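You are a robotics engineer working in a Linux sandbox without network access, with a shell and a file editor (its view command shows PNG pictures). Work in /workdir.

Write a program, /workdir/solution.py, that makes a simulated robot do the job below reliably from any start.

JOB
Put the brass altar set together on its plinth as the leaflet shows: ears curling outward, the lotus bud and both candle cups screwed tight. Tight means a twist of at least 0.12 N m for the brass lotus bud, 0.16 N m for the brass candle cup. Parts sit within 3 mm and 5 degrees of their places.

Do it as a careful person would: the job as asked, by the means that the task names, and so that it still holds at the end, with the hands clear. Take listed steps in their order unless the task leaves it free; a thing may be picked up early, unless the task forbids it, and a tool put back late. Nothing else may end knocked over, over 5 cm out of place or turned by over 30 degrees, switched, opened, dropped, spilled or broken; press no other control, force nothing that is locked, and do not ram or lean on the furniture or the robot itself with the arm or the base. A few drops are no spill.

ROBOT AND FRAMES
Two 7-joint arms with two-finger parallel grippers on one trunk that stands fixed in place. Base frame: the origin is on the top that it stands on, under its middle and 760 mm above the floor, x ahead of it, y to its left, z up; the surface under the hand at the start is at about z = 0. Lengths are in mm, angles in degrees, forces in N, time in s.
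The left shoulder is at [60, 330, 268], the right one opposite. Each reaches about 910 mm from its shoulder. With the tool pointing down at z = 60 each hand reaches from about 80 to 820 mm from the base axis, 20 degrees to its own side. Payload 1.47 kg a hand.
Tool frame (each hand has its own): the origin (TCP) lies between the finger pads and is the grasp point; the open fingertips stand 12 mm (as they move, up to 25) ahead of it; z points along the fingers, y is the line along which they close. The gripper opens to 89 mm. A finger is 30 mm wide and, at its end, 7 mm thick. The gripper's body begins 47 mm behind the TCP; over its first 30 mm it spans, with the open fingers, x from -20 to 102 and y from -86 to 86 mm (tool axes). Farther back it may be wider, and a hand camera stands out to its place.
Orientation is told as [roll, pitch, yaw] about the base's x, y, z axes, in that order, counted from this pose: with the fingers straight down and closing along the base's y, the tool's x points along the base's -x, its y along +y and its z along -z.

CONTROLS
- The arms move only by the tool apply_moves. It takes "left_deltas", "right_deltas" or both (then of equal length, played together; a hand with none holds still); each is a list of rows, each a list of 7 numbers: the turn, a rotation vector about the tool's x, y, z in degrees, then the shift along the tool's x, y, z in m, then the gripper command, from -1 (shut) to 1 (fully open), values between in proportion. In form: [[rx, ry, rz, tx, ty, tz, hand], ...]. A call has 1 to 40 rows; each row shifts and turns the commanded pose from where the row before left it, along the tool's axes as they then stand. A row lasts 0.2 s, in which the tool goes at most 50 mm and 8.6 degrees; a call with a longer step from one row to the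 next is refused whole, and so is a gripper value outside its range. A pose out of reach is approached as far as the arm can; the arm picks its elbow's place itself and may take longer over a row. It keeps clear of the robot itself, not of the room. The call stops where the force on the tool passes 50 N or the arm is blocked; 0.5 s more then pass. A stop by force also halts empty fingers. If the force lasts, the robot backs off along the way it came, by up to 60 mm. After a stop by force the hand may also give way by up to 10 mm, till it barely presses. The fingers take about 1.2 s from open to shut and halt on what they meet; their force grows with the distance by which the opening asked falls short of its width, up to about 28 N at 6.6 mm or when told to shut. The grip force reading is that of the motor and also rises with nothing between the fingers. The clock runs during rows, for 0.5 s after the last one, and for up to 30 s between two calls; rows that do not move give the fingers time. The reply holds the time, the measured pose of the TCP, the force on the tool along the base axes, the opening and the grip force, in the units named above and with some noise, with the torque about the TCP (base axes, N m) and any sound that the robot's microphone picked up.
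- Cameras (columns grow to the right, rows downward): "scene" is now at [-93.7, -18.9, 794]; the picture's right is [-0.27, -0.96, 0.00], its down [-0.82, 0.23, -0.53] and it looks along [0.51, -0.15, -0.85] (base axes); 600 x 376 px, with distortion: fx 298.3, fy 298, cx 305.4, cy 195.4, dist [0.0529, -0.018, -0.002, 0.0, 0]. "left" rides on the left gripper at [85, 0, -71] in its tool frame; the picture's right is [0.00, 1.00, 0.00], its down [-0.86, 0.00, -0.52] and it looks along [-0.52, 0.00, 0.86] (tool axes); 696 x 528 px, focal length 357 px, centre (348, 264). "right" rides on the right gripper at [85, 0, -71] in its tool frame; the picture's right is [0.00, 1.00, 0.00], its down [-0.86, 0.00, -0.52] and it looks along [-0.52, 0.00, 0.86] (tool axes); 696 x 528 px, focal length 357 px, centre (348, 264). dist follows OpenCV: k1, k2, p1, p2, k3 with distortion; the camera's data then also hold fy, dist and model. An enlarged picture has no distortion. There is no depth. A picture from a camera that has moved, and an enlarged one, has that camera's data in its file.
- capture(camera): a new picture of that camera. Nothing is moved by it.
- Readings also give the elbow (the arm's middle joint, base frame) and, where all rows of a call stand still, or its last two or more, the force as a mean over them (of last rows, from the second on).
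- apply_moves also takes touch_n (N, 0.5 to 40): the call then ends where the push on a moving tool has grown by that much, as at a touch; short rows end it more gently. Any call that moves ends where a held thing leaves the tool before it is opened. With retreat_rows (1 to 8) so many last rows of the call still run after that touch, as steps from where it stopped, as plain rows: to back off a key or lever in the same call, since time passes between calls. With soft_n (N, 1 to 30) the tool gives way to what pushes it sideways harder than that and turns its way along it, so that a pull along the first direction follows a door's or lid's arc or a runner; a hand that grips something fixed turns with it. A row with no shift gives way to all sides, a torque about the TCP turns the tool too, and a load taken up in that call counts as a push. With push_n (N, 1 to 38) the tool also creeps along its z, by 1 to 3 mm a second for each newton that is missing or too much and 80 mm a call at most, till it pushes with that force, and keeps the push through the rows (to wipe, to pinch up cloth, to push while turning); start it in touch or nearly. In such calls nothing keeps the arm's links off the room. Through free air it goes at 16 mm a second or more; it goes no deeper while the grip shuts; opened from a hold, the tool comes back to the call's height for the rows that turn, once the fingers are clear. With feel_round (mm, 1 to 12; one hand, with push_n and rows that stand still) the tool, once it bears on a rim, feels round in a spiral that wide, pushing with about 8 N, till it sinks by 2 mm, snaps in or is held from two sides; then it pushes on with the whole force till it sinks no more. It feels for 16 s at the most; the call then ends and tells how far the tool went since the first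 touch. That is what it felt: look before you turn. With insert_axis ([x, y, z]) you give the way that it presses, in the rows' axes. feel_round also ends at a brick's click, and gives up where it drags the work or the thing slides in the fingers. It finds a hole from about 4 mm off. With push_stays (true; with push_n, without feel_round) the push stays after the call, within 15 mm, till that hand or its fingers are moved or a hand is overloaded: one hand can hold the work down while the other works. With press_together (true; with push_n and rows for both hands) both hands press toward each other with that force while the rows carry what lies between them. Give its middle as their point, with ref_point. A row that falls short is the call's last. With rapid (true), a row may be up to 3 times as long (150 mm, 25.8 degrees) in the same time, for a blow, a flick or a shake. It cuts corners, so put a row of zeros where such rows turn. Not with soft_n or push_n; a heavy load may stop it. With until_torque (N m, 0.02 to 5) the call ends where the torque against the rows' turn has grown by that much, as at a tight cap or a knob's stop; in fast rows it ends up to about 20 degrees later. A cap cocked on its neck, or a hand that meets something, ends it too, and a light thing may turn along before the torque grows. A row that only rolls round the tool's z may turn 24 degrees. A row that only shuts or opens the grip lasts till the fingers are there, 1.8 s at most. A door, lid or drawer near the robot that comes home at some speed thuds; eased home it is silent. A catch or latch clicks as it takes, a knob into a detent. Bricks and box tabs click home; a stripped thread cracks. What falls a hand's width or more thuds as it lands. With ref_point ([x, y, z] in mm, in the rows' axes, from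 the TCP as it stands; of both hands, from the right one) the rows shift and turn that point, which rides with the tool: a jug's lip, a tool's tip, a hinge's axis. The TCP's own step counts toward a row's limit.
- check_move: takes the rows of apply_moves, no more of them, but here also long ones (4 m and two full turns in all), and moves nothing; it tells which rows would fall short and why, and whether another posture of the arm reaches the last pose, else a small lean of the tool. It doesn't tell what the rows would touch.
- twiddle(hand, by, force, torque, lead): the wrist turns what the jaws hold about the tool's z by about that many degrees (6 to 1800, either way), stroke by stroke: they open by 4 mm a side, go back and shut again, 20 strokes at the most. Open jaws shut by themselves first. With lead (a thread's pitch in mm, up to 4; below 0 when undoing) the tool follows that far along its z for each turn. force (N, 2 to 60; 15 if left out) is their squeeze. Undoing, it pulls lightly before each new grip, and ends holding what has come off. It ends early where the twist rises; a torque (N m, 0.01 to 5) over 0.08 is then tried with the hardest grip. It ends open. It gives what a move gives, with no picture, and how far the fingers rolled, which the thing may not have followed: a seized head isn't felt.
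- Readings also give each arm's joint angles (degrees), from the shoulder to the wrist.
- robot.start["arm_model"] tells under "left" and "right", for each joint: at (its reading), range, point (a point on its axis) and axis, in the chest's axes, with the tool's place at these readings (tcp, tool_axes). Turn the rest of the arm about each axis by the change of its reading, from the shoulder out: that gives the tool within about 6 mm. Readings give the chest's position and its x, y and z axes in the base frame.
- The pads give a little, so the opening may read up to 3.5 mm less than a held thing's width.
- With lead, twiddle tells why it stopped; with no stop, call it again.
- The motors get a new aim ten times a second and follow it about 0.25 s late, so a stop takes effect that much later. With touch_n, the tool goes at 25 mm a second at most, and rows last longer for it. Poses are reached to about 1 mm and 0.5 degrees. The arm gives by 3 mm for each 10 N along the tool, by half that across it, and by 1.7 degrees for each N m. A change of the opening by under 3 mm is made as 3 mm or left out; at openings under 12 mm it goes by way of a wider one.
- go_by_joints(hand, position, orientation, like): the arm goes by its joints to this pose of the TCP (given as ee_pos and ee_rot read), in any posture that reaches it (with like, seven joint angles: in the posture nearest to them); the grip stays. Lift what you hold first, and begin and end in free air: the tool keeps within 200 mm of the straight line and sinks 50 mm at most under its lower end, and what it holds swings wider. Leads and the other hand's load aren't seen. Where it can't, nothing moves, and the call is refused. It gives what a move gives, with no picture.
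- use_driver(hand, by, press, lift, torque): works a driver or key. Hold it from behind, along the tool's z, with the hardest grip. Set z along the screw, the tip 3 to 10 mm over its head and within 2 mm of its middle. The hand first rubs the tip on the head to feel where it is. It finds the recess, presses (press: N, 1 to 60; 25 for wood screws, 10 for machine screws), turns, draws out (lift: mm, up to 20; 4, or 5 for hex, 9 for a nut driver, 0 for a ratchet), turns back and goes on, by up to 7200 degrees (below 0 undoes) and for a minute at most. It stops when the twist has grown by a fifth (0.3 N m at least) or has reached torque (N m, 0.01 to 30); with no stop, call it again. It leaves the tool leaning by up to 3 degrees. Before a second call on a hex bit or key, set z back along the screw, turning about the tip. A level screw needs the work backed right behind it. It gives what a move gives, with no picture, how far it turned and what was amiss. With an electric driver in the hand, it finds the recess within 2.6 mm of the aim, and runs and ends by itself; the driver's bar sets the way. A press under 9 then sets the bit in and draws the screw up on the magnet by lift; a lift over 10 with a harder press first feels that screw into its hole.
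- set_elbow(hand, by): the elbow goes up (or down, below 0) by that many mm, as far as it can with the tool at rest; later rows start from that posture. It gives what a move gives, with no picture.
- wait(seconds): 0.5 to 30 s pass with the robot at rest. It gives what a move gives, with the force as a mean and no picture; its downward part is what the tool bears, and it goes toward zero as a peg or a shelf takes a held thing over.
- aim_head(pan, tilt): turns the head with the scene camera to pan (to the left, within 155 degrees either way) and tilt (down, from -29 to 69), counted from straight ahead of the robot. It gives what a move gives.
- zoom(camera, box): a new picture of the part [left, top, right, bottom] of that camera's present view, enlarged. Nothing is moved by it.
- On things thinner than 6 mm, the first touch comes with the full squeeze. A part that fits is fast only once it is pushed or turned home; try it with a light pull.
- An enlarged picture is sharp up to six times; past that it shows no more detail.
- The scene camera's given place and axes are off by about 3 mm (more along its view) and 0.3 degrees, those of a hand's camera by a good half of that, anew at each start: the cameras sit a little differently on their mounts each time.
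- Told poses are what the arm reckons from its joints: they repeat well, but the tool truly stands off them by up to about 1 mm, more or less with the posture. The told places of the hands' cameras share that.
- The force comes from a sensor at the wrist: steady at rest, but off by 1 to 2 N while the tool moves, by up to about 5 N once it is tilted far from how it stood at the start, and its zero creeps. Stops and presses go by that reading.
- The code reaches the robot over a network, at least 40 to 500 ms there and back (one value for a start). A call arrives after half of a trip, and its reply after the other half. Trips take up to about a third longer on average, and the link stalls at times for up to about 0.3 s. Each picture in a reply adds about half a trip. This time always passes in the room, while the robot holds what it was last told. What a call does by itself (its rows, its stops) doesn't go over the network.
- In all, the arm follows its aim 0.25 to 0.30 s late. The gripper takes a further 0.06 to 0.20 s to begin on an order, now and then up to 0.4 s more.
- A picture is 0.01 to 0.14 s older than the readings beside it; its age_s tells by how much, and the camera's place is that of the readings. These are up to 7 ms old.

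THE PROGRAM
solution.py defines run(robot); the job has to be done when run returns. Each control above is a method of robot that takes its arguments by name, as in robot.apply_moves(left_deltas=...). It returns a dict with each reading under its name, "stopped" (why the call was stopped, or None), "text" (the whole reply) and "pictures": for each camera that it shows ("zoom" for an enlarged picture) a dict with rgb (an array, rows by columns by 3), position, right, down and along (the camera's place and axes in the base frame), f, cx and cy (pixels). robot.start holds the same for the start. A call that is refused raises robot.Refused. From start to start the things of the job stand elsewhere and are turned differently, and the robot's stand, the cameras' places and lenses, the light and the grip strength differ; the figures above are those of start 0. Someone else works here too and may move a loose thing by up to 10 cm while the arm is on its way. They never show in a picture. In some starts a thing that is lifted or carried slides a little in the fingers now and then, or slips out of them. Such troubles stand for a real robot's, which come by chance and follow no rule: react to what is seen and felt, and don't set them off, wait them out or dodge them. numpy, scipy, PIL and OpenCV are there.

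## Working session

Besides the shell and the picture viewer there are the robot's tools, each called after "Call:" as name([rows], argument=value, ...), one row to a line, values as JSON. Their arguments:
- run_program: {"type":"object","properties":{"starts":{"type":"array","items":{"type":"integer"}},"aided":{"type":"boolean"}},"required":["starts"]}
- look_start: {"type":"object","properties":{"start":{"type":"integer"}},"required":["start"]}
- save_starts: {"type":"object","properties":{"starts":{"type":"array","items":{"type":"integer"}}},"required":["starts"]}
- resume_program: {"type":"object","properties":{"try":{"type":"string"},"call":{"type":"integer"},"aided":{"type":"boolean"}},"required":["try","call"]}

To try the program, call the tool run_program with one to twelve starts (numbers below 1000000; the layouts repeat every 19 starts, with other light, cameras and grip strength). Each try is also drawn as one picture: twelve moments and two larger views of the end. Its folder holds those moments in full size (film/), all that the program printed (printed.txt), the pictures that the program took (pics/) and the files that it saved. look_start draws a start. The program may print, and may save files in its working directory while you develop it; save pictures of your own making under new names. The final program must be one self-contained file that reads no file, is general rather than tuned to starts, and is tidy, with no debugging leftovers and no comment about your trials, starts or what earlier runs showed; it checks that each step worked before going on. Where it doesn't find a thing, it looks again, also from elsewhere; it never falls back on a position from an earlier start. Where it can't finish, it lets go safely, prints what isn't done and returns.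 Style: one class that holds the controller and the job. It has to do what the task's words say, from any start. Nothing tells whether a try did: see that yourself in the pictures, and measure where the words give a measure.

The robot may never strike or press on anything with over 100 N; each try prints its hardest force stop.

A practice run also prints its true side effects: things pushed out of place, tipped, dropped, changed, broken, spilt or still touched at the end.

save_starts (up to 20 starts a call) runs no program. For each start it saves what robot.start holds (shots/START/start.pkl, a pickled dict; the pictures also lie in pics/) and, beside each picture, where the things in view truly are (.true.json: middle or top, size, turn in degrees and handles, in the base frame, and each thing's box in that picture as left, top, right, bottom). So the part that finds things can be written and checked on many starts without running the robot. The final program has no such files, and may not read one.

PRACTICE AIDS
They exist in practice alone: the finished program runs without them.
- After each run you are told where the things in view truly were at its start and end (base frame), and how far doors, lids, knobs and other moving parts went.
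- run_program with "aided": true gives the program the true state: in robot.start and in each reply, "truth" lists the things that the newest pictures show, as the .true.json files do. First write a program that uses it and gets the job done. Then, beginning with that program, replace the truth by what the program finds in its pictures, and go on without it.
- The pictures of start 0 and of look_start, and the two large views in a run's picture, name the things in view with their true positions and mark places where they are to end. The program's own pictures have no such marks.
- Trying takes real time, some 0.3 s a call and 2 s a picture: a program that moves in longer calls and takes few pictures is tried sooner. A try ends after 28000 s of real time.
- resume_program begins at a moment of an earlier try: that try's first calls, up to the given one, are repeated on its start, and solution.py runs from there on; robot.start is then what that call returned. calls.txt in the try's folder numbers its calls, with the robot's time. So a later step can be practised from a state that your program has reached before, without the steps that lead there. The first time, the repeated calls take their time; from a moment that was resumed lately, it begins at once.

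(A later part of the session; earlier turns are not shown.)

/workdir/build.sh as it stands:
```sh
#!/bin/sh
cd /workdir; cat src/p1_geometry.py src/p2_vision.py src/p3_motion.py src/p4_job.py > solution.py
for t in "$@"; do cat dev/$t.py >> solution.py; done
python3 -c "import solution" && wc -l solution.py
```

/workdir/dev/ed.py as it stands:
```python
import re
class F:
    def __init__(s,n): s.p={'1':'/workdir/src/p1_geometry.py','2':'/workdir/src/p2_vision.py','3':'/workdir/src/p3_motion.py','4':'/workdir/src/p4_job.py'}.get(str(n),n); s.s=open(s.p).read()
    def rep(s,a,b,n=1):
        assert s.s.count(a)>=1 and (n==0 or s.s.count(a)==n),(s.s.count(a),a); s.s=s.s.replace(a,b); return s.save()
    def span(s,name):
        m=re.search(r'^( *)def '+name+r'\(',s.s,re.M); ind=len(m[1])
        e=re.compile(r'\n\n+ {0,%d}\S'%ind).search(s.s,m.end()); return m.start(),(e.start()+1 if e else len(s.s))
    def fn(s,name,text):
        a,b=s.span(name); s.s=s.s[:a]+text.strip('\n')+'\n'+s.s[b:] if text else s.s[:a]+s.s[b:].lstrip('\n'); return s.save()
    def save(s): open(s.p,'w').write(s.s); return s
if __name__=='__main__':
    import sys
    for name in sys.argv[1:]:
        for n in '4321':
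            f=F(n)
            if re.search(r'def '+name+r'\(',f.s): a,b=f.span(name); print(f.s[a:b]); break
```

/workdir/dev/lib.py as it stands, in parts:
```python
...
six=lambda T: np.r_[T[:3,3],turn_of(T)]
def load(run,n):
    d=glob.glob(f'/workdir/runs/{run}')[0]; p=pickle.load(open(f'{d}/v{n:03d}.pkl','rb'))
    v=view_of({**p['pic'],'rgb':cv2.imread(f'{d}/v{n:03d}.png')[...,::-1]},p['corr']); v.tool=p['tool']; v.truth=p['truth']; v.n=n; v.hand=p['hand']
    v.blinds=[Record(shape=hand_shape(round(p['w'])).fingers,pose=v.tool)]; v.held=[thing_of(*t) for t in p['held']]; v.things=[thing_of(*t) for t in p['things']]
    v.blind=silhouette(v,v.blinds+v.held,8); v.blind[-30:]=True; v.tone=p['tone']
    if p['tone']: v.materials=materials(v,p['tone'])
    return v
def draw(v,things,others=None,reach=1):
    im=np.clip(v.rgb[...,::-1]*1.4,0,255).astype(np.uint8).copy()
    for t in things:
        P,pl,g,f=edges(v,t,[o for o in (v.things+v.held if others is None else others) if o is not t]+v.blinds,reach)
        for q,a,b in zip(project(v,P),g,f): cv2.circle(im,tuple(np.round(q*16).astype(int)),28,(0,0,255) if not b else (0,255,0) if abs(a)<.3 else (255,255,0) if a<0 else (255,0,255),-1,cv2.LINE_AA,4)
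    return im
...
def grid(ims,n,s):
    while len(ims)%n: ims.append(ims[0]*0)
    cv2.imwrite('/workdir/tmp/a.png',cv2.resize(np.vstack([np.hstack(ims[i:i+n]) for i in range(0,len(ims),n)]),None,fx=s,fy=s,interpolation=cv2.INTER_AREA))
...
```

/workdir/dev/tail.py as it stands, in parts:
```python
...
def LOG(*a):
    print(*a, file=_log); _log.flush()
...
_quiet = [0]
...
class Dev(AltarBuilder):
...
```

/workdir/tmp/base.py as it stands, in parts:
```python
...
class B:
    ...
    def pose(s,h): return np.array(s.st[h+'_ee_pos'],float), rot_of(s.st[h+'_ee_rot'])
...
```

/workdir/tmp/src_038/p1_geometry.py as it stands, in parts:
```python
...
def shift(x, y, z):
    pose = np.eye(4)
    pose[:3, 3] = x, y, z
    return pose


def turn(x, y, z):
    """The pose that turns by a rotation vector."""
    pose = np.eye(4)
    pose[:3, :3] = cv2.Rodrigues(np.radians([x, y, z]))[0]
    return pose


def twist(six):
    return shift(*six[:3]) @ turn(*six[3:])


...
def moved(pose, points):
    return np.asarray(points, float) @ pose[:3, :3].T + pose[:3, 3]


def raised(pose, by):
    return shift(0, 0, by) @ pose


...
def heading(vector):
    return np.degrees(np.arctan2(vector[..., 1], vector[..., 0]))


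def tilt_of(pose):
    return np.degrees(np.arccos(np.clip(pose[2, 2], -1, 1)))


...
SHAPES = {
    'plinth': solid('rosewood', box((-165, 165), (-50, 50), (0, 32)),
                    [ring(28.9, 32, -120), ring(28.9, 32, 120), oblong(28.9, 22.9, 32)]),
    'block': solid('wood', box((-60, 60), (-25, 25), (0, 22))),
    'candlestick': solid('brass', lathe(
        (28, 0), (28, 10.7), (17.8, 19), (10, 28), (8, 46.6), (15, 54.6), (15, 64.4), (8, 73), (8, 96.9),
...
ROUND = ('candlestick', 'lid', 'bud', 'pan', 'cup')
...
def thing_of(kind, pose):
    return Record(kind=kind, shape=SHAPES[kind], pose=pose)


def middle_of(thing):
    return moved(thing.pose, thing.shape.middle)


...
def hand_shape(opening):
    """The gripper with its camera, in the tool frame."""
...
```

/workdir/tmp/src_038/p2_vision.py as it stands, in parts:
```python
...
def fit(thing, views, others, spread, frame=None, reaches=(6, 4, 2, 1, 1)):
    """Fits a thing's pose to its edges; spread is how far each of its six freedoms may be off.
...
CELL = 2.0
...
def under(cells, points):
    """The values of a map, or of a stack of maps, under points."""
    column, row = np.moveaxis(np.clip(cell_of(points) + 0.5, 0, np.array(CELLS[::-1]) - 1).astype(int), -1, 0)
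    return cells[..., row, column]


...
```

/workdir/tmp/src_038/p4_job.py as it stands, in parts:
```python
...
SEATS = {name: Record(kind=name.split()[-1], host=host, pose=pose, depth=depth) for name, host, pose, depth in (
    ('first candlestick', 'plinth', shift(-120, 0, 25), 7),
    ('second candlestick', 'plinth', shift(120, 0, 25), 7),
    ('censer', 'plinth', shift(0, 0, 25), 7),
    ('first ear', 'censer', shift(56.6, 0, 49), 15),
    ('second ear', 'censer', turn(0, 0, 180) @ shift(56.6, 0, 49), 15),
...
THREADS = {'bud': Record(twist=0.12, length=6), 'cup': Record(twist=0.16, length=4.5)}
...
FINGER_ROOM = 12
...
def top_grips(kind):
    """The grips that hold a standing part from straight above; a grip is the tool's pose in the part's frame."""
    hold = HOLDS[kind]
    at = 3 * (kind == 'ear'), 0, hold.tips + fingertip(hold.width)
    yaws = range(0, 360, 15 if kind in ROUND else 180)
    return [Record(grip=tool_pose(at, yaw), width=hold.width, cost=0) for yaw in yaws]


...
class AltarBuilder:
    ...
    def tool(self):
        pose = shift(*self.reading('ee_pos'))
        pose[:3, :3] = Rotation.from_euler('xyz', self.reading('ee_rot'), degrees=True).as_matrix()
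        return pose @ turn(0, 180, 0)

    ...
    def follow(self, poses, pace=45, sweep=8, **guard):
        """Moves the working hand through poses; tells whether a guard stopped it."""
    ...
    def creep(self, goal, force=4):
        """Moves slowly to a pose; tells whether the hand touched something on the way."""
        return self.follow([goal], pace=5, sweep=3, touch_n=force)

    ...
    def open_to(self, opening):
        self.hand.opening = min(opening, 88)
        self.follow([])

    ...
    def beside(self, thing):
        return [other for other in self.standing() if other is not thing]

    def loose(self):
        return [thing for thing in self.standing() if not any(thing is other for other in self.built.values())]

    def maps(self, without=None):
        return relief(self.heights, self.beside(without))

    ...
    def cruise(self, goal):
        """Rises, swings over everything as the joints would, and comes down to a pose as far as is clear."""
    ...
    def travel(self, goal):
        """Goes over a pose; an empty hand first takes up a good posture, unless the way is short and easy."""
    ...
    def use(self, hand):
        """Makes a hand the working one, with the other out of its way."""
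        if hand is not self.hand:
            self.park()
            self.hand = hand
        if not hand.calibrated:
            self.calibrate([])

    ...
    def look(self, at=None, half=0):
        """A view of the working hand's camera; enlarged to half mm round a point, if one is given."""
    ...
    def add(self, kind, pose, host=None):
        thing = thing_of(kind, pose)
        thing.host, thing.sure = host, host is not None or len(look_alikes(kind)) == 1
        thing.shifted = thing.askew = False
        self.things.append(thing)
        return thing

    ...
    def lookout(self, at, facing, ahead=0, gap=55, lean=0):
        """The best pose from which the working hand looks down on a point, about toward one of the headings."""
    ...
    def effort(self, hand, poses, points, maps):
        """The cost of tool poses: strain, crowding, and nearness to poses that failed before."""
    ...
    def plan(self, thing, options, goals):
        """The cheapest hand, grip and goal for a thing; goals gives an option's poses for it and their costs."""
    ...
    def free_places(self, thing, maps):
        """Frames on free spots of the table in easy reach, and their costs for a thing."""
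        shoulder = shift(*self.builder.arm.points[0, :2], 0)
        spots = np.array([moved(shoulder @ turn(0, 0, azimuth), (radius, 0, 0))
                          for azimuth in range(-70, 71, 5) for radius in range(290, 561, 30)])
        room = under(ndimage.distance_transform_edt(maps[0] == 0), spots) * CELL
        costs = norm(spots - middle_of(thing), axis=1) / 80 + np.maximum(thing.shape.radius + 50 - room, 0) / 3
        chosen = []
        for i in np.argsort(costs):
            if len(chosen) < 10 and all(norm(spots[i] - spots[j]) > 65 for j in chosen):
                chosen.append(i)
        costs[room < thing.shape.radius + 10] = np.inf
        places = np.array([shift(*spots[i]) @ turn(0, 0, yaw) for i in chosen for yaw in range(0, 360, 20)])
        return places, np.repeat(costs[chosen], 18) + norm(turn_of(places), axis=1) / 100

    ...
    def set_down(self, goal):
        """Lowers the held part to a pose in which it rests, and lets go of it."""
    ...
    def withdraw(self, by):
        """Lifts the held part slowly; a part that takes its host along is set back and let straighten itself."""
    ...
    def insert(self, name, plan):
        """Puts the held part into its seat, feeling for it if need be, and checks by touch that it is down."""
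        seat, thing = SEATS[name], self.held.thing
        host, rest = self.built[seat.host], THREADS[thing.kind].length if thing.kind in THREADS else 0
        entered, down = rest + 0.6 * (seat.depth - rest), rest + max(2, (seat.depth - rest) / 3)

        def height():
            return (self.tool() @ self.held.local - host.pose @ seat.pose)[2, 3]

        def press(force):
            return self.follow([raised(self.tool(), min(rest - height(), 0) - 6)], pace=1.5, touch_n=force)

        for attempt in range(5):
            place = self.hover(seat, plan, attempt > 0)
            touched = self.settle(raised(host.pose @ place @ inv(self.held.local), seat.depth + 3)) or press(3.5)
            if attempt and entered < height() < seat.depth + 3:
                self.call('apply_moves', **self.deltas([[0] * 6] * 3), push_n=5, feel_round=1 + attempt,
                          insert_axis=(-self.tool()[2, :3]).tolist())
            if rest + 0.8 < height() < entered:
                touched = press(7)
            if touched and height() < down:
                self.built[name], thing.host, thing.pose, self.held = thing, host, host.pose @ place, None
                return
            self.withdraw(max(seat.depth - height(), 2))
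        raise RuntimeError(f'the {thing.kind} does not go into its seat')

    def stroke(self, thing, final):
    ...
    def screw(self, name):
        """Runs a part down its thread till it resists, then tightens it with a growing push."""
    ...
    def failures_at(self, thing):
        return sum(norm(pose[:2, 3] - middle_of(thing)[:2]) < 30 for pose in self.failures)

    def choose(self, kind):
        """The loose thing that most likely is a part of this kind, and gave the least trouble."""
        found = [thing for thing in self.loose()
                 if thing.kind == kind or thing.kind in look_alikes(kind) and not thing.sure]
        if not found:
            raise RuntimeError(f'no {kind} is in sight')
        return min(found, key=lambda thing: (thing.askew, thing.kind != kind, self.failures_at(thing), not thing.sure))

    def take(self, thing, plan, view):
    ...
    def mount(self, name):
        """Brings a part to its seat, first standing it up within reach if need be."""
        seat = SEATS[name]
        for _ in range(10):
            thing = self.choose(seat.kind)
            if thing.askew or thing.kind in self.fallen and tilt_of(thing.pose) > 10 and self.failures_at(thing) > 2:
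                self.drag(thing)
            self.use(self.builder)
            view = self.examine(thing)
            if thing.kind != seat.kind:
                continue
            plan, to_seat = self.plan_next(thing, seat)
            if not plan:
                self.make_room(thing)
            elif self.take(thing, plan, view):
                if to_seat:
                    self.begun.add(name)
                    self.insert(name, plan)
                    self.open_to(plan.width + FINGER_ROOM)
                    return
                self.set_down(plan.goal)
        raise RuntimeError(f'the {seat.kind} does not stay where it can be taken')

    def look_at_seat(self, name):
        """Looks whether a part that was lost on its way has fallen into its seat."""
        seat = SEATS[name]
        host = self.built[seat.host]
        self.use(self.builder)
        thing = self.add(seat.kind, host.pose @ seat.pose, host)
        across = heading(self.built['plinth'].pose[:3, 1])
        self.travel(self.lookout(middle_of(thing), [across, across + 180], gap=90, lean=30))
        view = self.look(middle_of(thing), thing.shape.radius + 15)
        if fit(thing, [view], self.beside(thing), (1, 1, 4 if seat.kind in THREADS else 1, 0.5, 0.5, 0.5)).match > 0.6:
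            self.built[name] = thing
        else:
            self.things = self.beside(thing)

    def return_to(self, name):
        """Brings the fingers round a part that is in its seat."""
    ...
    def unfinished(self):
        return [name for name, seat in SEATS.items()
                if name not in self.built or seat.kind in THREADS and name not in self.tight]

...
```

View /workdir/tmp/a.png

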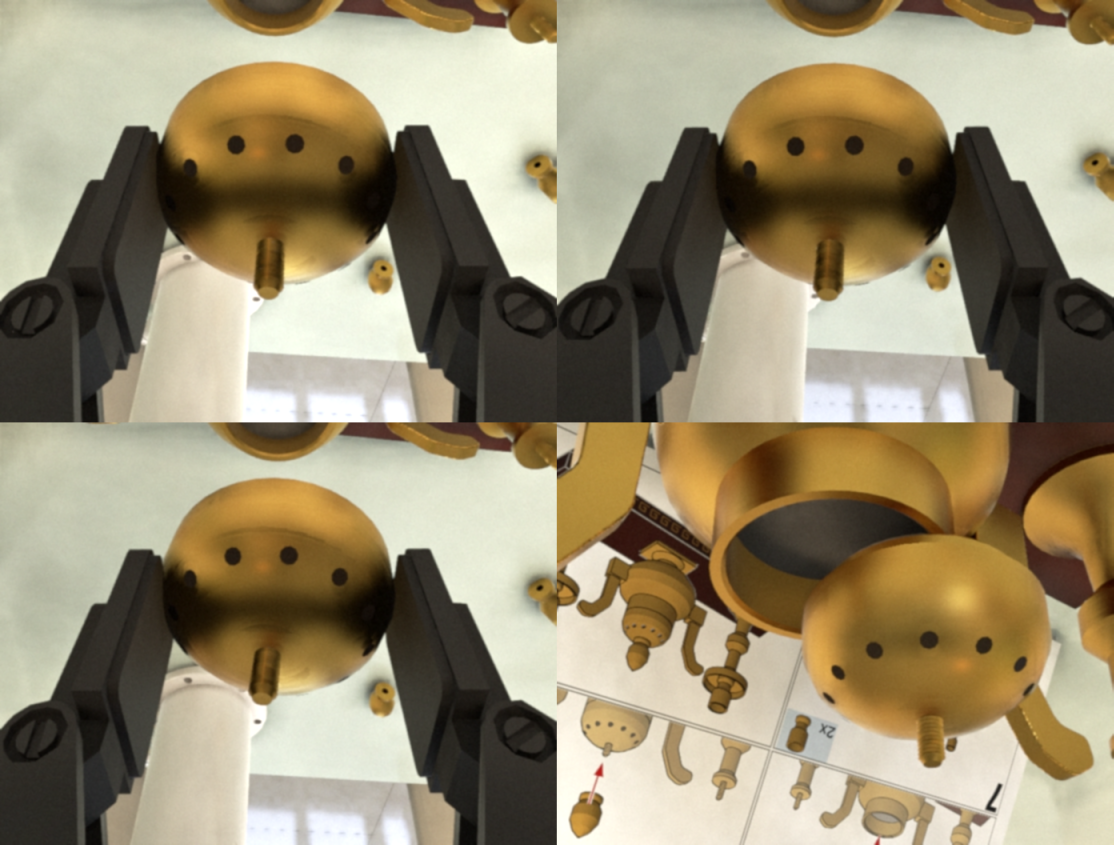

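```bash
cd /workdir && cat src/p2_vision.py
```

```text
# ---------------------------------------------------------------- pictures

def camera_pose(picture):
    pose = shift(*picture['position'])
    pose[:3, :3] = Rotation.from_matrix(np.transpose([picture[k] for k in ('right', 'down', 'along')])).as_matrix()
    return pose


def view_of(picture, correction):
    told = camera_pose(picture)
    return Record(told=told, pose=told @ correction, f=picture['f'],
                  centre=np.array([picture['cx'], picture['cy']]) - 0.5,
                  rgb=cv2.GaussianBlur(np.asarray(picture['rgb'], np.float32), (0, 0), 0.8))


def project(view, points):
    local = moved(inv(view.pose), points)
    return view.centre + view.f * local[..., :2] / np.maximum(local[..., 2:], 1)


def inside(view, pixels, margin=0):
    return ((pixels >= margin) & (pixels <= np.array(view.rgb.shape[1::-1]) - 1 - margin)).all(-1)


def sample(image, pixels):
    return cv2.remap(np.asarray(image, np.float32), pixels.astype(np.float32), None, cv2.INTER_LINEAR)


def fill(image, pixels, value=1):
    hull = cv2.convexHull(np.round(np.clip(pixels, -2000, 2000) * 8).astype(np.int32))
    cv2.fillConvexPoly(image, hull, value, shift=3)


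def disc(radius):
    return cv2.getStructuringElement(cv2.MORPH_ELLIPSE, (2 * radius + 1, 2 * radius + 1))


def silhouette(view, things, grow=0):
    mask = np.zeros(view.rgb.shape[:2], np.uint8)
    for thing in things:
        for piece in thing.shape.pieces:
            fill(mask, project(view, moved(thing.pose, piece)))
    return cv2.dilate(mask, np.ones((2 * grow + 1, 2 * grow + 1), np.uint8)) > 0


def chain_mask(view, chains):
    """The pixels that chains of balls cover; each chain has rows of x, y, z and radius."""
    mask = np.zeros(view.rgb.shape[:2], np.uint8)
    ball = unit(np.array(list(product((-1, 0, 1), repeat=3)), float))
    for link in (np.linspace(a, b, 12) for chain in chains for a, b in zip(chain, chain[1:])):
        for *centre, radius in link[moved(inv(view.pose), link[:, :3])[:, 2] > link[:, 3] + 20]:
            fill(mask, project(view, centre + radius * ball))
    return mask > 0


def tones(rgb):
    """Redness, yellowness and brightness, as logarithms."""
    red, green, blue = np.moveaxis(np.log(rgb + 6), -1, 0)
    return red - green, green - blue, (red + green + blue) / 3


def table_tone(views):
    """The commonest pale colour in these views: the table under this light and camera."""
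    red, yellow, bright = tones(np.vstack([view.rgb[::4, ::4].reshape(-1, 3) for view in views]))
    pale = bright > np.median(bright) - 0.4
    green, warm = (yellow - red)[pale], (yellow + red)[pale]
    level = np.percentile(green, 75)
    for _ in range(5):
        near = abs(green - level) < 0.03
        level = np.median(green[near])
    return (np.median(warm[near]) - level) / 2, (np.median(warm[near]) + level) / 2


def materials(view, table):
    """Masks of what each pixel is made of."""
    red, yellow, bright = tones(view.rgb)
    red, yellow = red - table[0], yellow - table[1]
    bare = (abs(cv2.blur(yellow - red, (3, 3))) < 0.045) & (abs(yellow + red) < 0.25)
    bare &= bright > np.percentile(bright, 75) - 0.8
    brass = (yellow > 0.36) & (red > 0.26 * yellow) & (yellow - red > 0.17)
    brass |= ndimage.binary_dilation(brass, np.ones((3, 3))) & (yellow > 0.22) & (yellow - red > 0.1)
    wood = (red > 0.17) & (yellow > 0.17) & (abs(yellow - red) < 0.15)
    return {'table': ndimage.binary_opening(bare, np.ones((5, 5))),
            'brass': ndimage.binary_fill_holes(brass) & ~ndimage.binary_opening(bare, np.ones((9, 9))),
            'wood': ndimage.binary_opening(wood, np.ones((3, 3))),
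            'rosewood': (red - yellow > 0.14) & (red > 0.17) & (yellow < 0.2)}


# ---------------------------------------------------------------- measuring by edges

def along_loop(view, loop, spacing):
    """Points along a closed line, with the picture's normals that point out of it."""
    pixels = project(view, loop)
    sides = np.roll(pixels, -1, 0) - pixels
    ends = np.r_[0, np.cumsum(norm(sides, axis=1))]
    at = np.arange(spacing / 2, ends[-1], spacing)
    side = np.searchsorted(ends, at) - 1
    share = ((at - ends[side]) / np.diff(ends)[side])[:, None]
    normals = sides[:, ::-1] * (1, -1)
    return (loop[side] * (1 - share) + np.roll(loop, -1, 0)[side] * share,
            unit(normals[side]) * np.sign((normals * pixels).sum()))


def outline(view, thing, others):
    """The visible edges of a thing: points, normals in the picture, and which are rims."""
    eye, shape = view.pose[:3, 3], thing.shape
    spacing = max(3, view.f / norm(middle_of(thing) - eye) * min(shape.radius / 30, 2))
    loops = [moved(thing.pose, piece) for piece in shape.pieces]
    loops = [p[cv2.convexHull(project(view, p).astype(np.float32), returnPoints=False)[:, 0]] for p in loops]
    rims = [moved(thing.pose, rim) for rim in shape.rims] if tilt_of(thing.pose) < 30 else []
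    lines = [along_loop(view, loop, spacing) for loop in loops + rims]
    points, normals = (np.vstack(part) for part in zip(*lines))
    rim = np.concatenate([np.full(len(line[0]), i >= len(loops)) for i, line in enumerate(lines)])
    keep = inside(view, project(view, points), 6)
    if shape.material != 'brass':
        keep &= moved(inv(thing.pose), points)[:, 2] > shape.points[:, 2].max() - 0.1
    out = normals @ view.pose[:3, :2].T
    for step in (0.2, 1.0):
        keep[keep] = rim[keep] | np.isinf(first_hit(thing, eye, (points + step * out)[keep]))
    keep[keep & rim] = first_hit(thing, eye, points[keep & rim]) > 0.99
    for other in others:
        beyond = first_hit(other, eye, (points + 1.2 * out)[keep])
        before = first_hit(other, eye, (points - 0.8 * out)[keep])
        alike = other.shape.material == shape.material
        keep[keep] = (before > 0.995) & np.where(alike & ~rim[keep], np.isinf(beyond), beyond > 0.995)
    return points[keep], normals[keep], rim[keep]


def edges(view, thing, others, reach):
    """Searches a view for the thing's edges within reach of where they should be.

    Gives the model's points, the normals of the planes through the camera and the edges
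    found, each point's distance from its plane, and whether an edge was found at all.
    """
    points, normals, rim = outline(view, thing, others)
    if not len(points):
        return points, points, np.zeros(0), np.zeros(0, bool)
    eye = view.pose[:3, 3]
    span = max(reach * view.f / norm(points.mean(0) - eye), 2.5)
    step = max(span / 14, 0.7)
    offsets = np.arange(-int(span / step) - 5, int(span / step) + 6) * step
    pixels = project(view, points)
    lines = pixels[:, None] + offsets[:, None] * normals[:, None]
    across = normals[:, None, ::-1] * (1, -1) * max(step, 1.2)
    limit = np.array(view.rgb.shape[1::-1]) - 1
    colours = sum(sample(view.rgb, np.clip(lines + k * across, 0, limit)) for k in (-1, 0, 1)) / 3
    slope = norm(colours[:, 5:-3] - colours[:, 3:-5], axis=-1)
    red, yellow, bright = tones(colours)
    yellow = np.minimum(yellow - view.tone[1], 1 if thing.kind == 'ear' else 0.5)  # no edges within the brass
    tone = {'brass': yellow, 'rosewood': red - yellow, 'wood': red}[thing.shape.material]
    tone = np.where(rim[:, None], -bright, tone)
    score = slope * np.clip((tone[:, :-8] - tone[:, 8:] - 0.03) * 4, 0, 1)
    row, best = np.arange(len(points)), score[:, 1:-1].argmax(1) + 1
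    low, peak, high = (slope[row, best + k] for k in (-1, 0, 1))
    between = np.clip((low - high) / np.minimum(2 * (low - 2 * peak + high), -1e-3), -1, 1)
    found = (pixels + (offsets[best + 4] + between * step)[:, None] * normals - view.centre) / view.f
    planes = unit(np.c_[normals, -(normals * found).sum(1)]) @ view.pose[:3, :3].T
    return points, planes, ((points - eye) * planes).sum(1), score[row, best] > 1.5


def leverage(points, planes, frame):
    """How the distances from the planes change with a small twist in a frame."""
    planes = planes @ frame[:3, :3]
    return np.c_[planes, np.radians(np.cross(moved(inv(frame), points), planes))]


def robust_step(slopes, gaps, weights, sofar, spread, scale):
    """The change of parameters that closes the gaps, with outliers played down."""
    step = np.zeros(len(spread))
    for width in scale * np.array([4, 3, 2, 1.5, 1, 1, 1]):
        weighted = slopes.T * weights / (1 + ((gaps + slopes @ step) / width) ** 2) ** 2
        step = np.linalg.solve(weighted @ slopes + np.diag(spread ** -2.0), -weighted @ gaps - sofar / spread ** 2)
    return step


def fit(thing, views, others, spread, frame=None, reaches=(6, 4, 2, 1, 1)):
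    """Fits a thing's pose to its edges; spread is how far each of its six freedoms may be off.

    Gives the pose, how many points of the outline are visible, the share of them that lie
    on an edge, and that share for the upper and lower ends of the outline alone.
    """
    frame = shift(*middle_of(thing)) if frame is None else frame
    trial, total = thing_of(thing.kind, thing.pose), np.zeros(7)
    spread = np.r_[spread, 0.02]  # the seventh freedom swells the outline, as blur and glare do
    for reach in reaches:
        seen = [edges(view, trial, others + view.blinds + view.held, reach) for view in views]
        points, planes, gaps, found = (np.concatenate(part) for part in zip(*seen))
        if found.sum() < 8:
            return Record(pose=thing.pose, count=len(found), match=0.0, ends=0.0)
        slopes = np.c_[leverage(points, planes, frame @ twist(total[:6])), np.ones(len(gaps))]
        step = robust_step(slopes, gaps + total[6], found * 3000 / max(found.sum(), 100), total, spread, reach / 4)
        total += step
        trial.pose = frame @ twist(total[:6]) @ inv(frame) @ thing.pose
    tolerance = 0.3 + 0.5 * norm(middle_of(trial) - views[0].pose[:3, 3]) / views[0].f
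    good = found & (abs(gaps + slopes[:, :6] @ step[:6]) < tolerance)
    ends = abs(planes @ views[0].pose[:3, 0]) < 0.7
    return Record(pose=trial.pose, count=len(good), match=good.mean(), ends=good[ends].sum() / max(ends.sum(), 1))


def fit_camera(views, things):
    """Finds how a camera sits off its told place, from views of the same standing things."""
    spread = np.r_[3, 3, 3, 0.3, 0.3, 0.3, np.tile([9, 9, 0.15, 0.02, 0.02, 5], len(things)),
                   np.tile([0.25, 0.25, 0.25, 0.02, 0.02, 0.02], len(views))]
    total = np.zeros((len(spread) // 6, 6))
    starts = [(shift(*middle_of(thing)), thing.pose) for thing in things]
    for reach in (8, 5, 3, 2, 1, 1):
        rows = []
        for (i, thing), (j, view) in product(enumerate(things, 1), enumerate(views, 1 + len(things))):
            others = [other for other in things if other is not thing] + view.blinds
            points, planes, gaps, found = edges(view, thing, others, reach)
            slopes = np.zeros((len(points), len(total), 6))
            slopes[:, i] = leverage(points, planes, starts[i - 1][0])
            slopes[:, 0] = slopes[:, j] = -leverage(points, planes, view.pose)
            rows.append((slopes.reshape(-1, total.size), gaps, found * 8.0))
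        total += robust_step(*map(np.concatenate, zip(*rows)), total.ravel(), spread, reach / 3).reshape(-1, 6)
        for thing, (frame, pose), six in zip(things, starts, total[1:]):
            thing.pose = frame @ twist(six) @ inv(frame) @ pose
        for view, six in zip(views, total[1 + len(things):]):
            view.pose = view.told @ twist(total[0]) @ twist(six)
    return twist(total[0])


# ---------------------------------------------------------------- finding things

CELL = 2.0
CORNER = np.array([-400.0, -1200.0])
CELLS = (1000, 800)


def cell_of(points):
    return (np.asarray(points)[..., :2] - CORNER) / CELL


def under(cells, points):
    """The values of a map, or of a stack of maps, under points."""
    column, row = np.moveaxis(np.clip(cell_of(points) + 0.5, 0, np.array(CELLS[::-1]) - 1).astype(int), -1, 0)
    return cells[..., row, column]


def level_pixels(view, z, every=1):
    """Where a view sees the cells of the map at a height, as rows along y by columns along x."""
    y, x = np.ogrid[:CELLS[0]:every, :CELLS[1]:every]
    frame = (inv(view.pose) @ shift(*CORNER, z)).astype(np.float32)
    right, down, along = (np.float32(a * CELL * x) + np.float32(b * CELL * y) + c for a, b, _, c in frame[:3])
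    return np.dstack([right, down]) * np.float32(view.f) / np.maximum(along, 1)[..., None] + np.float32(view.centre)


def shadow(view, kind, pose):
    """The cells of the table that a thing hides from a camera, and the corner of that patch."""
    eye, shape = view.pose[:3, 3], SHAPES[kind]
    points = moved(pose, shape.points)
    cells = cell_of(eye + (points - eye) * eye[2] / np.maximum(eye[2] - points[:, 2:], eye[2] / 4))
    corner = np.floor(cells.min(0)).astype(int)
    size = np.ceil(cells.max(0)).astype(int) - corner + 1
    patch = np.zeros(size[::-1] * 4, np.uint8)
    for part in np.split(cells - corner, np.cumsum([len(piece) for piece in shape.pieces[:-1]])):
        fill(patch, part * 4 + 1.5, 255)
    return cv2.resize(patch, size, interpolation=cv2.INTER_AREA) / np.float32(255), corner


def cut(image, corner, size):
    return cv2.getRectSubPix(image, tuple(map(int, size)), tuple(map(float, corner + (np.array(size) - 1) / 2)))


def slide(views, maps, kind, pose, reach):
    """Slides a thing over the table to where its silhouettes cover the most evidence."""
    cells = int(reach / CELL)
    gains = 0
    for view, evidence in zip(views, maps):
        patch, corner = shadow(view, kind, pose)
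        window = cut(evidence, corner - cells, np.array(patch.shape[::-1]) + 2 * cells)
        gains = gains + cv2.matchTemplate(window, patch, cv2.TM_CCORR)
    row, column = np.unravel_index(gains.argmax(), gains.shape)
    return gains.max(), shift((column - cells) * CELL, (row - cells) * CELL, 0) @ pose


def yaws_of(kind, rest):
    upright = abs(turn(*rest)[2, 2]) > 0.99
    if upright and kind in ROUND:
        return [0]
    whole = 180 if upright else 360
    return np.linspace(0, whole, int(np.radians(whole) * SHAPES[kind].radius / 8), endpoint=False)


def best_guess(views, maps, kinds, at, reach, rests, least):
    """The kind and resting pose that explain the most of the evidence near a place."""
    options = []
    for kind, rest in ((kind, rest) for kind in kinds for rest in rests(kind)):
        shadows = [shadow(view, kind, resting(kind, rest, 0, at)) for view in views]
        margin = int((reach + SHAPES[kind].radius / 2) / CELL)
        there = sum((cut(evidence, corner - margin, np.array(patch.shape[::-1]) + 2 * margin) > 0).sum()
                    for evidence, (patch, corner) in zip(maps, shadows))
        area = sum(patch.sum() for patch, _ in shadows)
        if there > 0.35 * area:
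            options.append((area, kind, rest))
    best = Record(gain=0)
    for area, kind, rest in sorted(options, reverse=True):
        if area < best.gain:
            break
        poses = (resting(kind, rest, yaw, at) for yaw in yaws_of(kind, rest))
        pose = max((slide(views[:3], maps[:3], kind, pose, reach) for pose in poses), key=lambda found: found[0])[1]
        pivot = shift(*moved(pose, SHAPES[kind].middle))
        poses = (pivot @ turn(0, 0, k * 150 / SHAPES[kind].radius) @ inv(pivot) @ pose for k in (0, -1, 1, -2, 2))
        gain, pose = max((slide(views, maps, kind, pose, 10) for pose in poses), key=lambda found: found[0])
        shadows = [shadow(view, kind, pose) for view in views]
        seen = sum((patch * (cut(evidence, corner, patch.shape[::-1]) != 0)).sum()
                   for evidence, (patch, corner) in zip(maps, shadows))
        if gain > max(best.gain, least * seen) and seen > 0.45 * area:
            best = Record(gain=gain, thing=thing_of(kind, pose))
    return best


def evidence_for(view, material, known):
    """Per pixel: above 0 for unexplained material, below 0 for anything else, 0 where nothing is seen."""
    masks = view.materials
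    own = masks[material]
    if material == 'rosewood':  # the parts hide much of the plinth
        own = own | masks['brass'] & (cv2.morphologyEx(np.uint8(own), cv2.MORPH_CLOSE, disc(45)) > 0)
    picture = np.select([own, masks['table'], masks['brass']], [1, -1, 0], -0.8)
    picture[view.blind | silhouette(view, [thing for thing in known if thing.shape.material == material], 3)] = 0
    return picture.astype(np.float32)


def detect(views, known, wanted, least=0.55, ground=lambda at: 0, rests=RESTS.get):
    """Finds the wanted things, all of one material, where the known ones explain nothing.

    least is the mean evidence that a silhouette must cover; ground gives the height on which a thing
    would rest at a place, or None where none is sought; rests gives the turns to try for a kind.
    """
    groups, found, tried = [look_alikes(kind) for kind in wanted], [], set()
    pixels = [level_pixels(view, 0) for view in views]
    levels = [[level_pixels(view, z, 2) for view in views] for z in (8, 38)]
    while groups:
        pictures = [evidence_for(view, SHAPES[wanted[0]].material, known + found) for view in views]
        maps = [sample(picture, at) for picture, at in zip(pictures, pixels)]
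        spots = False
        for level in levels:
            votes = np.array([sample(picture, at) for picture, at in zip(pictures, level)])
            ayes = (votes > 0.5).sum(0)
            spots = spots | (ayes >= min(2, len(views))) & (ayes > 0.45 * (votes != 0).sum(0)) & (votes.min(0) > -0.95)
        kinds, guesses = sorted(set(sum(groups, ()))), []
        for rows, columns in ndimage.find_objects(ndimage.label(spots)[0]):
            ends = (columns.start, rows.start), (columns.stop, rows.stop)
            low, high = (np.array(ends) - 0.5) * 2 * CELL + CORNER
            at, size = (low + high) / 2, (high - low).max()
            if ends in tried or ground(at) is None or size < 0.4 * min(SHAPES[kind].radius for kind in kinds):
                continue
            window = cell_of(low).round() - 8, (high - low) / CELL + 16
            shares = [np.mean(cut(evidence, *window) != 0) for evidence in maps]
            use = [i for i in np.argsort(shares)[::-1][:5] if shares[i] > 0.5 * max(shares)]
            guess = best_guess([views[i] for i in use], [maps[i] for i in use], kinds, (*at, ground(at)),
                               size / 2 + 12, rests, least)
            if guess.gain:
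                guesses.append(guess)
            else:
                tried.add(ends)
        fresh = []
        for guess in sorted(guesses, key=lambda g: -g.gain):
            apart = all(norm(middle_of(guess.thing) - middle_of(other)) > other.shape.radius + 25 for other in fresh)
            if apart and look_alikes(guess.thing.kind) in groups:
                groups.remove(look_alikes(guess.thing.kind))
                fresh.append(guess.thing)
        if not fresh:
            break
        found += fresh
    return found


def resting_spread(thing):
    """How far a resting thing may be off in x, y, z and turned about them."""
    if abs(thing.pose[2, 2]) > 0.98:
        return 8, 8, 0.2, 0.1, 0.1, 0.01 if thing.kind in ROUND else 6
    return (8, 8, 0.01, 0.01, 0.01, 15) if lies_flat(thing) else (8, 8, 0.4, 2, 2, 15)


def pierced(view, pose):
    """Whether a pan's hole is seen at a pose; from above, a pan and the lid have the same outline."""
    _, yellow, bright = tones(sample(view.rgb, project(view, moved(pose, (0, 0, 2)))[None, None])[0, 0])
    return yellow - view.tone[1] < 0.33 and bright > np.log(np.median(view.rgb)) - 1.1


def identify(views, guess, others, level, wanted):
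    """Tells which of the wanted kinds a thing is and finds how it rests, from close views."""
    results = []
    at = (*middle_of(guess)[:2], level)
    for kind in (kind for kind in look_alikes(guess.kind) if kind in wanted):
        for rest in RESTS[kind]:
            if len(look_alikes(kind)) == 1:
                poses = [guess.pose] * (rest == RESTS[kind][0])
            else:
                poses = [resting(kind, rest, yaw, at) for yaw in yaws_of(kind, rest)[::2]]
            for pose in poses:
                trial = thing_of(kind, pose)
                result = fit(trial, views, others, resting_spread(trial), reaches=(9, 7, 5, 3, 2, 1, 1))
                odds = -0.12 * (rest[0] == 180) + (kind == 'pan') * (0.4 if pierced(views[0], result.pose) else -0.2)
                results.append(Record(kind=kind, odds=odds, **vars(result)))
    return max(results, key=lambda result: result.match + result.odds)


def support(views, thing, others):
    """The share of a thing's visible silhouette that has its colour; None where little is visible."""
    agree = visible = whole = 0
    for view in views:
        mask = silhouette(view, [thing])
        whole = max(whole, shadow(view, thing.kind, thing.pose)[0].sum() * (CELL * view.f / view.pose[2, 3]) ** 2 / 2)
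        if mask.any():
            mask &= ~view.blind & ~silhouette(view, [other for other in others if other.shape.material == 'brass'], 2)
            own = view.materials[thing.shape.material]
            bare = view.materials['table'] | view.materials['rosewood'] | view.materials['wood']
            agree += (mask & own).sum()
            visible += (mask & (own | bare)).sum()
    return agree / visible if visible > 0.3 * whole else None


def carve(views, things):
    """A map of how high unknown things may stand: space seen against the bare table is free."""
    marks = []
    for view in views:
        free = view.materials['table'] | silhouette(view, things, 9)
        marks.append(np.where(view.blind, 0, np.where(ndimage.binary_closing(free, np.ones((5, 5))) | free, -9, 1)))
    heights = unknown = 0
    for z in range(0, 300, 10):
        votes = np.array([sample(mark, level_pixels(view, z, 4)) for view, mark in zip(views, marks)])
        solid_here = votes.min(0) > -4
        if z == 0:
            unknown = solid_here & (votes.max(0) > 0.5)
        heights = np.where(unknown & solid_here & ((heights == z) | ((votes > 0.5).sum(0) > 2)), z + 10, heights)
    return np.roll(np.kron(heights, np.ones((4, 4))), (-2, -2), (0, 1)).astype(np.float32)
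```

```bash
cd /workdir && cat > tmp/t8.py <<'E'
exec(open('/workdir/dev/lib.py').read())
import re
ims=[]
L=open('/workdir/runs/038_start104/log.txt').read(); n2=int(re.findall(r'held lid (\d+)',L)[-1])
for run,n in [('038_start103',49),('038_start103',52),('038_start103',55),('038_start104',n2)]:
    view=load(run,n); (thing,),view.held=view.held,[]; pads=view.tool@shift(0,0,15)
    lever = (middle_of(thing) - pads[:3, 3]) @ np.cross(pads[:3, 1], (0, 0, 1))
    R=[fit(thing,[view],view.things,(1,.5,.1,.05,.1,.2),pads,(3,2,1,1))]
    for drop in range(-3,13,5):
        slid = thing_of(thing.kind, raised(thing.pose, -drop))
        R.append(fit(slid,[view],view.things,(0.05 + abs(pads[2, 0]), 0.5, 2, 0.1, 0.3, 0.2),pads,(5,3,2,1,1)))
    print(n,'local',six(inv(view.tool)@thing.pose)[:3])
    for r in R: print('  ',round(r.match,2),round(r.ends,2),r.count,(inv(view.tool)@r.pose-inv(view.tool)@thing.pose)[:3,3])
    ims.append(draw(view,[thing_of('lid',R[0].pose)],view.things,3))
grid(ims,2,0.8)
E
python3 tmp/t8.py
```

```text
49 local [ 0.42  0.05 30.09]
   0.71 0.75 214 [ 0.17 -0.6   0.28]
   0.8 0.81 213 [ 0.01 -0.48  0.72]
   0.8 0.82 215 [-0.05 -0.47  0.76]
   0.81 0.82 214 [-0.14 -0.48  0.82]
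   0.84 0.86 214 [-0.24 -0.48  0.9 ]
52 local [ 0.59 -0.55 30.37]
   0.81 0.87 215 [-0.15  0.1   0.25]
   0.73 0.77 211 [-0.    0.15  0.33]
   0.71 0.76 212 [-0.    0.18  0.31]
   0.7 0.75 213 [-0.03  0.22  0.33]
   0.7 0.73 211 [-0.11  0.21  0.38]
55 local [ 0.44 -0.45 30.62]
   0.36 0.36 208 [ 1.97 -1.77  0.19]
   0.51 0.51 205 [0.02 0.3  3.95]
   0.51 0.51 205 [0.02 0.31 3.96]
   0.51 0.51 205 [0.02 0.31 3.97]
   0.5 0.51 206 [-0.01  0.28  3.98]
49 local [-0.45  0.06 30.62]
   0.9 0.93 208 [-0.05 -0.11 -0.19]
   0.89 0.92 207 [-0.03 -0.11 -0.31]
   0.89 0.92 208 [-0.02 -0.11 -0.31]
   0.89 0.92 209 [-0.   -0.11 -0.32]
   0.89 0.92 209 [ 0.01 -0.11 -0.33]
```

View /workdir/tmp/a.png

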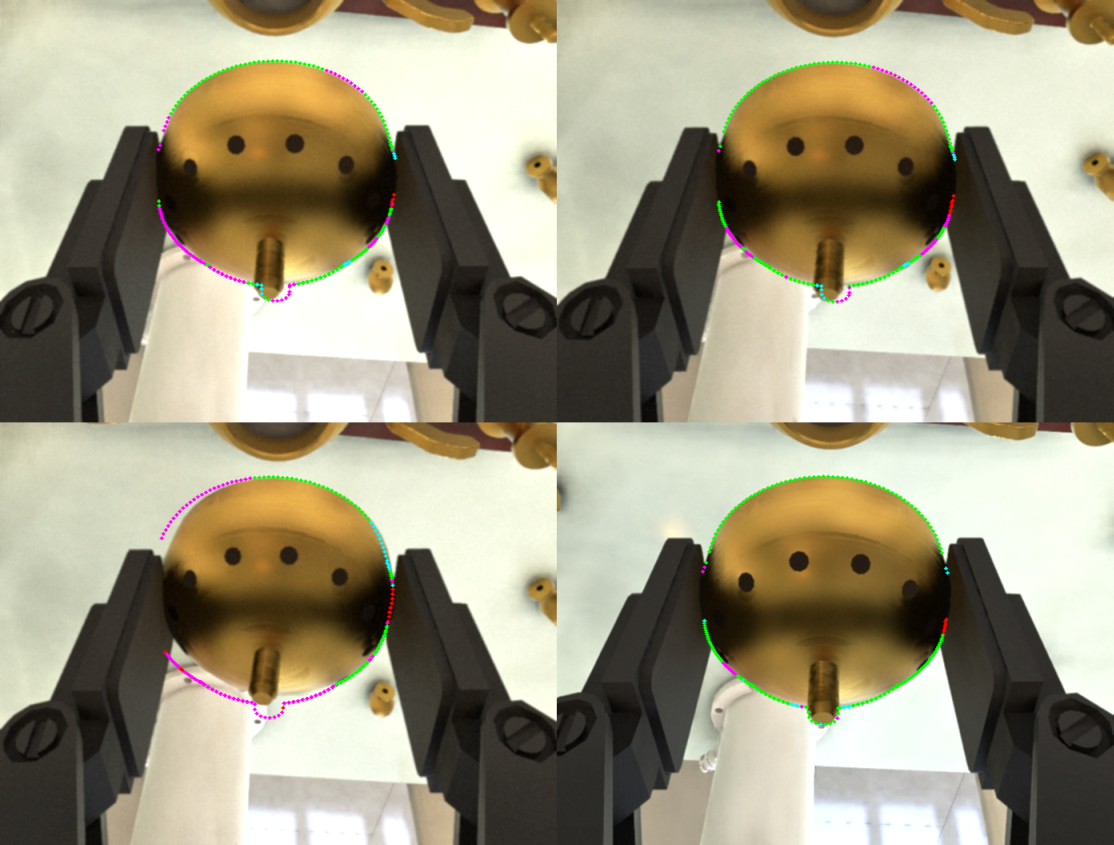

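```bash
cd /workdir && cat dev/faults.py dev/resume.py && python3 - <<'E'
import sys; sys.path.insert(0,'dev')
from ed import F
f=F(2)
f.rep('''def support(views, thing, others):''','''def perch(views, thing, others):
    """Fits a thing that may have missed its seat, lying shifted or cocked on top of it."""
    frame, spread = shift(*middle_of(thing)), (8, 8, 8, 12, 12, 0.01 if thing.kind in ROUND else 12)
    misses = [turn(0, 0, toward) @ twist((off, 0, 6, 0, tilt, 0)) @ turn(0, 0, -toward)
              for toward in range(0, 360, 60) for off, tilt in ((8, 10), (12, -25), (22, 0), (25, 30))]
    results = [fit(thing_of(thing.kind, frame @ miss @ inv(frame) @ thing.pose), views, others, spread,
                   reaches=(12, 9, 7, 5, 3, 2, 1, 1)) for miss in [np.eye(4)] + misses]
    return max(results, key=lambda result: result.match * min(result.count, 100))


def support(views, thing, others):''')
f=F(4)
f.rep('''        if tilt_of(thing.pose) < 10:
            return top_grips(thing.kind), True
''','''        if tilt_of(thing.pose) < 10 or thing.host:
            return [option for option in top_grips(thing.kind) if abs((thing.pose @ option.grip)[2, 1]) < 0.2], True
''')
f.rep('''        self.held = Record(thing=thing, local=local, width=plan.width, weight=0, slot=thing.host and thing.pose)
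        thing.host = None
''','''        slot = thing.pose if thing.kind == 'ear' and thing.host else None
        self.held, thing.host = Record(thing=thing, local=local, width=plan.width, weight=0, slot=slot), None
''')
E
grep -n "def inspect" -A18 src/p4_job.py | head -5
```

```text
ATTEMPTS = 10
_pick = Dev.pick
def pick(self, thing, plan):
    if not hasattr(self, 'rng'): self.rng = np.random.default_rng(int(abs(self.robot.start['pictures']['scene']['f']) * 1000) + SEED); self.drops = []
    upright = tilt_of(thing.pose) < 10
    _pick(self, thing, plan)
    if upright and len(self.drops) < MOST and thing.kind not in self.drops and self.rng.random() < CHANCE.get(thing.kind, 0.15):
        rng, maps = self.rng, self.maps()
        for _ in range(200):
            at = moved(shift(*self.tool()[:3, 3]) @ turn(0, 0, rng.uniform(0, 360)), (rng.uniform(30, 130), 0, 0))
            lean = moved(turn(0, 0, rng.uniform(0, 360)), (rng.uniform(*dict(candlestick=(20, 45), ear=(0, 30)).get(thing.kind, (50, 70))), 0, 0))
            goal = shift(*at) @ turn(*lean) @ shift(*-self.tool()[:3, 3]) @ self.tool()
            goal = raised(goal, max(self.headroom([goal])[0], 0) + dict(pan=60, lid=50).get(thing.kind, 0))
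            P = moved(goal @ self.held.local, thing.shape.points)
            if intrusion(maps[2:3], (P * (1, 1, 0) + (0, 0, 1))[None])[0, 0] < 0 and P[:, 2].min() < 170 and self.effort(self.hand, [goal], self.outer_points(), maps)[0] < 20: break
        else: return
        self.drops.append(thing.kind)
        self.cruise(goal)
        LOG('    SLID INJECT', thing.kind, self.tool()[:3, 3])
        self.open_to(self.held.width + 28); self.open_to(0)
Dev.pick = pick
SEED = 1; MOST = 4; CHANCE = dict(candlestick=.3, censer=.5, ear=.7, lid=.5, pan=.6, bud=.2, cup=.2)

FALLEN = ['ear', 'lid', 'pan']; ATTEMPTS = 4; STEPS = 1
_run = run
def run(robot):
    global RESUME
    import glob, re
    for f in glob.glob('/workdir/runs/02[4-9]*/survey_*.pkl') + glob.glob('/workdir/runs/0[3-9]*/[smi]*_*.pkl'):
        n = f.split('_')[-1][:-4]
        if f"#{n} t={robot.start['t']} " in open(f.rsplit('/', 1)[0] + '/log.txt').read(): RESUME = f
    print(RESUME)
    _run(robot)
_step = Dev.step
def step(self, name):
    _step(self, name); self.done = getattr(self, 'done', 0) + 1
    if self.done >= STEPS: self.cruise(self.hub(self.tool())); raise SystemError
Dev.step = step
928:    def inspect(self):
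929-        """Looks at the finished set from both sides; gives the parts that are not in their places."""
930-        plinth, views, faults = self.built['plinth'], [], []
931-        self.open_to(88)
932-        for side in (1, -1):
```

```bash
cd /workdir && python3 - <<'E'
import sys; sys.path.insert(0,'dev')
from ed import F
f=F(4)
f.rep('''"""Puts the held part into its seat, feeling for it if need be, and checks by touch that it is down."""''',
      '''"""Puts the held part into its seat, feeling for it if need be, and checks by touch or eye that it is down."""''')
f.rep('''            if touched and height() < down:
                self.built[name], thing.host, thing.pose, self.held = thing, host, host.pose @ place, None
                return
            self.withdraw(max(seat.depth - height(), 2))
        raise RuntimeError(f'the {thing.kind} does not go into its seat')
''','''            if touched and height() < entered:
                break
            self.withdraw(max(seat.depth - height(), 2))
        else:
            raise RuntimeError(f'the {thing.kind} does not go into its seat')
        if height() < down:
            self.built[name] = thing
        thing.host, thing.pose, self.held = host, host.pose @ place, None
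        self.open_to(plan.width + FINGER_ROOM)
        if name not in self.built:  # a part that was cocked in the fingers straightens itself once it is free
            self.look_at_seat(name)
''')
f.rep('''        for _ in range(10):
            thing = self.choose(seat.kind)
''','''        for _ in range(12):
            if name in self.built:
                return
            thing = self.choose(seat.kind)
''')
f.rep('''                    self.insert(name, plan)
                    self.open_to(plan.width + FINGER_ROOM)
                    return
                self.set_down(plan.goal)
''','''                    self.insert(name, plan)
                else:
                    self.set_down(plan.goal)
''')
f.rep('''        return min(found, key=lambda thing: (thing.askew, thing.kind != kind, self.failures_at(thing), not thing.sure))
''','''        return min(found, key=lambda thing: (thing.askew, thing.kind != kind, not thing.host, self.failures_at(thing),
                                             not thing.sure))
''')
f.fn('look_at_seat','''
    def side_views(self, at, half):
        """Views of a place on the plinth from its two long sides."""
        views = []
        self.cruise(self.tool())
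        self.open_to(88)
        for side in 1, -1:
            self.travel(self.lookout(at, [heading(side * self.built['plinth'].pose[:3, 1])], 30, half + 45, 30))
            views.append(self.look(at, half))
        return views

    def look_at_seat(self, name):
        """Looks whether a part that has left the fingers is in its seat, or has missed it and lies on top."""
        seat = SEATS[name]
        host, rest = self.built[seat.host], THREADS[seat.kind].length if seat.kind in THREADS else 0
        at = moved(host.pose @ seat.pose, SHAPES[seat.kind].middle)
        for other in self.loose():
            if other.kind == seat.kind and norm(middle_of(other) - at) < 25:
                self.things = self.beside(other)
        self.use(self.builder)
        thing = self.add(seat.kind, host.pose @ seat.pose, host)
        found = perch(self.side_views(at, thing.shape.radius + 30), thing, self.beside(thing))
        miss = moved(found.pose, thing.shape.middle) - at
        if found.match < 0.5:
            self.things = self.beside(thing)
        elif norm(miss[:2]) < 3.5 and -3 < miss[2] < rest + 2.5 and tilt_of(found.pose) < 4:
            self.built[name] = thing
        else:
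            thing.pose = found.pose
''')
f.fn('step','''
    def step(self, name):
        """Does one step of the leaflet, or what is left of it."""
        if name in self.begun and name not in self.built:
            self.look_at_seat(name)
        self.mount(name)
        if SEATS[name].kind in THREADS:
            if norm(self.tool()[:3, 3] - middle_of(self.built[name])) > 50:
                self.return_to(name)
            self.screw(name)
        self.trying = None
''')
f.rep('''        plinth, views, faults = self.built['plinth'], [], []
        self.open_to(88)
        for side in (1, -1):
            at = moved(plinth.pose, (0, 0, 110))
            self.travel(self.lookout(at, [heading(side * plinth.pose[:3, 1])], 30, 190, 30))
            views.append(self.look(at, 145))
''','''        plinth, faults = self.built['plinth'], []
        views = self.side_views(moved(plinth.pose, (0, 0, 110)), 145)
''')
f.rep('''        """Frames on free spots of the table in easy reach, and their costs for a thing."""''',
      '''        """Frames on free spots in easy reach, away from the table's edge and foreign things, and their costs."""''')
f.rep('''        room = under(ndimage.distance_transform_edt(maps[0] == 0), spots) * CELL
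        costs = norm(spots - middle_of(thing), axis=1) / 80 + np.maximum(thing.shape.radius + 50 - room, 0) / 3
''','''        room, to_foreign = (under(ndimage.distance_transform_edt(heights == 0), spots) * CELL
                            for heights in (maps[0], self.heights))
        costs = (norm(spots - middle_of(thing), axis=1) / 80 + np.maximum(thing.shape.radius + 50 - room, 0) / 3
                 + np.maximum(180 - to_foreign, 0) / 30)
''')
E
awk 'length>120' src/*.py
cat > dev/perch.py <<'E'

# drops parts just over their seats, a little off
ATTEMPTS = 12
_hover = Dev.hover
def hover(self, seat, plan, doubtful):
    if not hasattr(self, 'rng'): self.rng = np.random.default_rng(int(abs(self.robot.start['pictures']['scene']['f']) * 1000)); self.drops = []
    place = _hover(self, seat, plan, doubtful)
    kind, rng = seat.kind, self.rng
    if self.drops.count(kind) < TIMES.get(kind, 0):
        self.drops.append(kind)
        for _ in range(100):
            off = moved(turn(0, 0, rng.uniform(0, 360)), (rng.uniform(*OFF[kind]), 0, 0))
            goal = shift(*off) @ self.tool()
            if self.effort(self.hand, [goal], hand_shape(plan.width + 12).skin, self.maps())[0] < 25: break
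        self.creep(goal)
        LOG('    SLID INJECT', kind, off)
        thing, self.held = self.held.thing, None
        thing.pose = self.built[seat.host].pose @ seat.pose
        self.open_to(plan.width + 12); self.follow([raised(self.tool(), 70)], pace=10)
        name = self.unfinished()[0]; self.fallen.add(kind)
        self.look_at_seat(name)
        raise Injected()
    return place
class Injected(Exception): pass
Dev.hover = hover
_mount = Dev.mount
def mount(self, name):
    while True:
        try: return _mount(self, name)
        except Injected:
            if name not in self.built and not any(t.host and t.kind == SEATS[name].kind and t.host.kind != 'block' for t in self.loose()): raise RuntimeError('injected part is gone')
Dev.mount = mount
_perch = perch
def perch(views, thing, others):
    _quiet[0] = 1; t0 = time.process_time(); r = _perch(views, thing, others); _quiet[0] = 0
    LOG('    PERCH', thing.kind, [v.n for v in views], f'm={r.match:.2f} n={r.count} tilt={tilt_of(r.pose):.1f} mid', moved(r.pose, thing.shape.middle), 'miss', moved(r.pose - thing.pose, thing.shape.middle), f'{time.process_time() - t0:.1f}s')
    return r
TIMES = dict(candlestick=1, censer=1, ear=1, lid=3, bud=1, pan=2, cup=2)
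OFF = dict(candlestick=(3, 15), censer=(3, 12), ear=(0, 0.1), lid=(5, 24), bud=(0, 3), pan=(1, 8), cup=(0, 12))
E
./build.sh tail perch
```

```text
1937 solution.py
```

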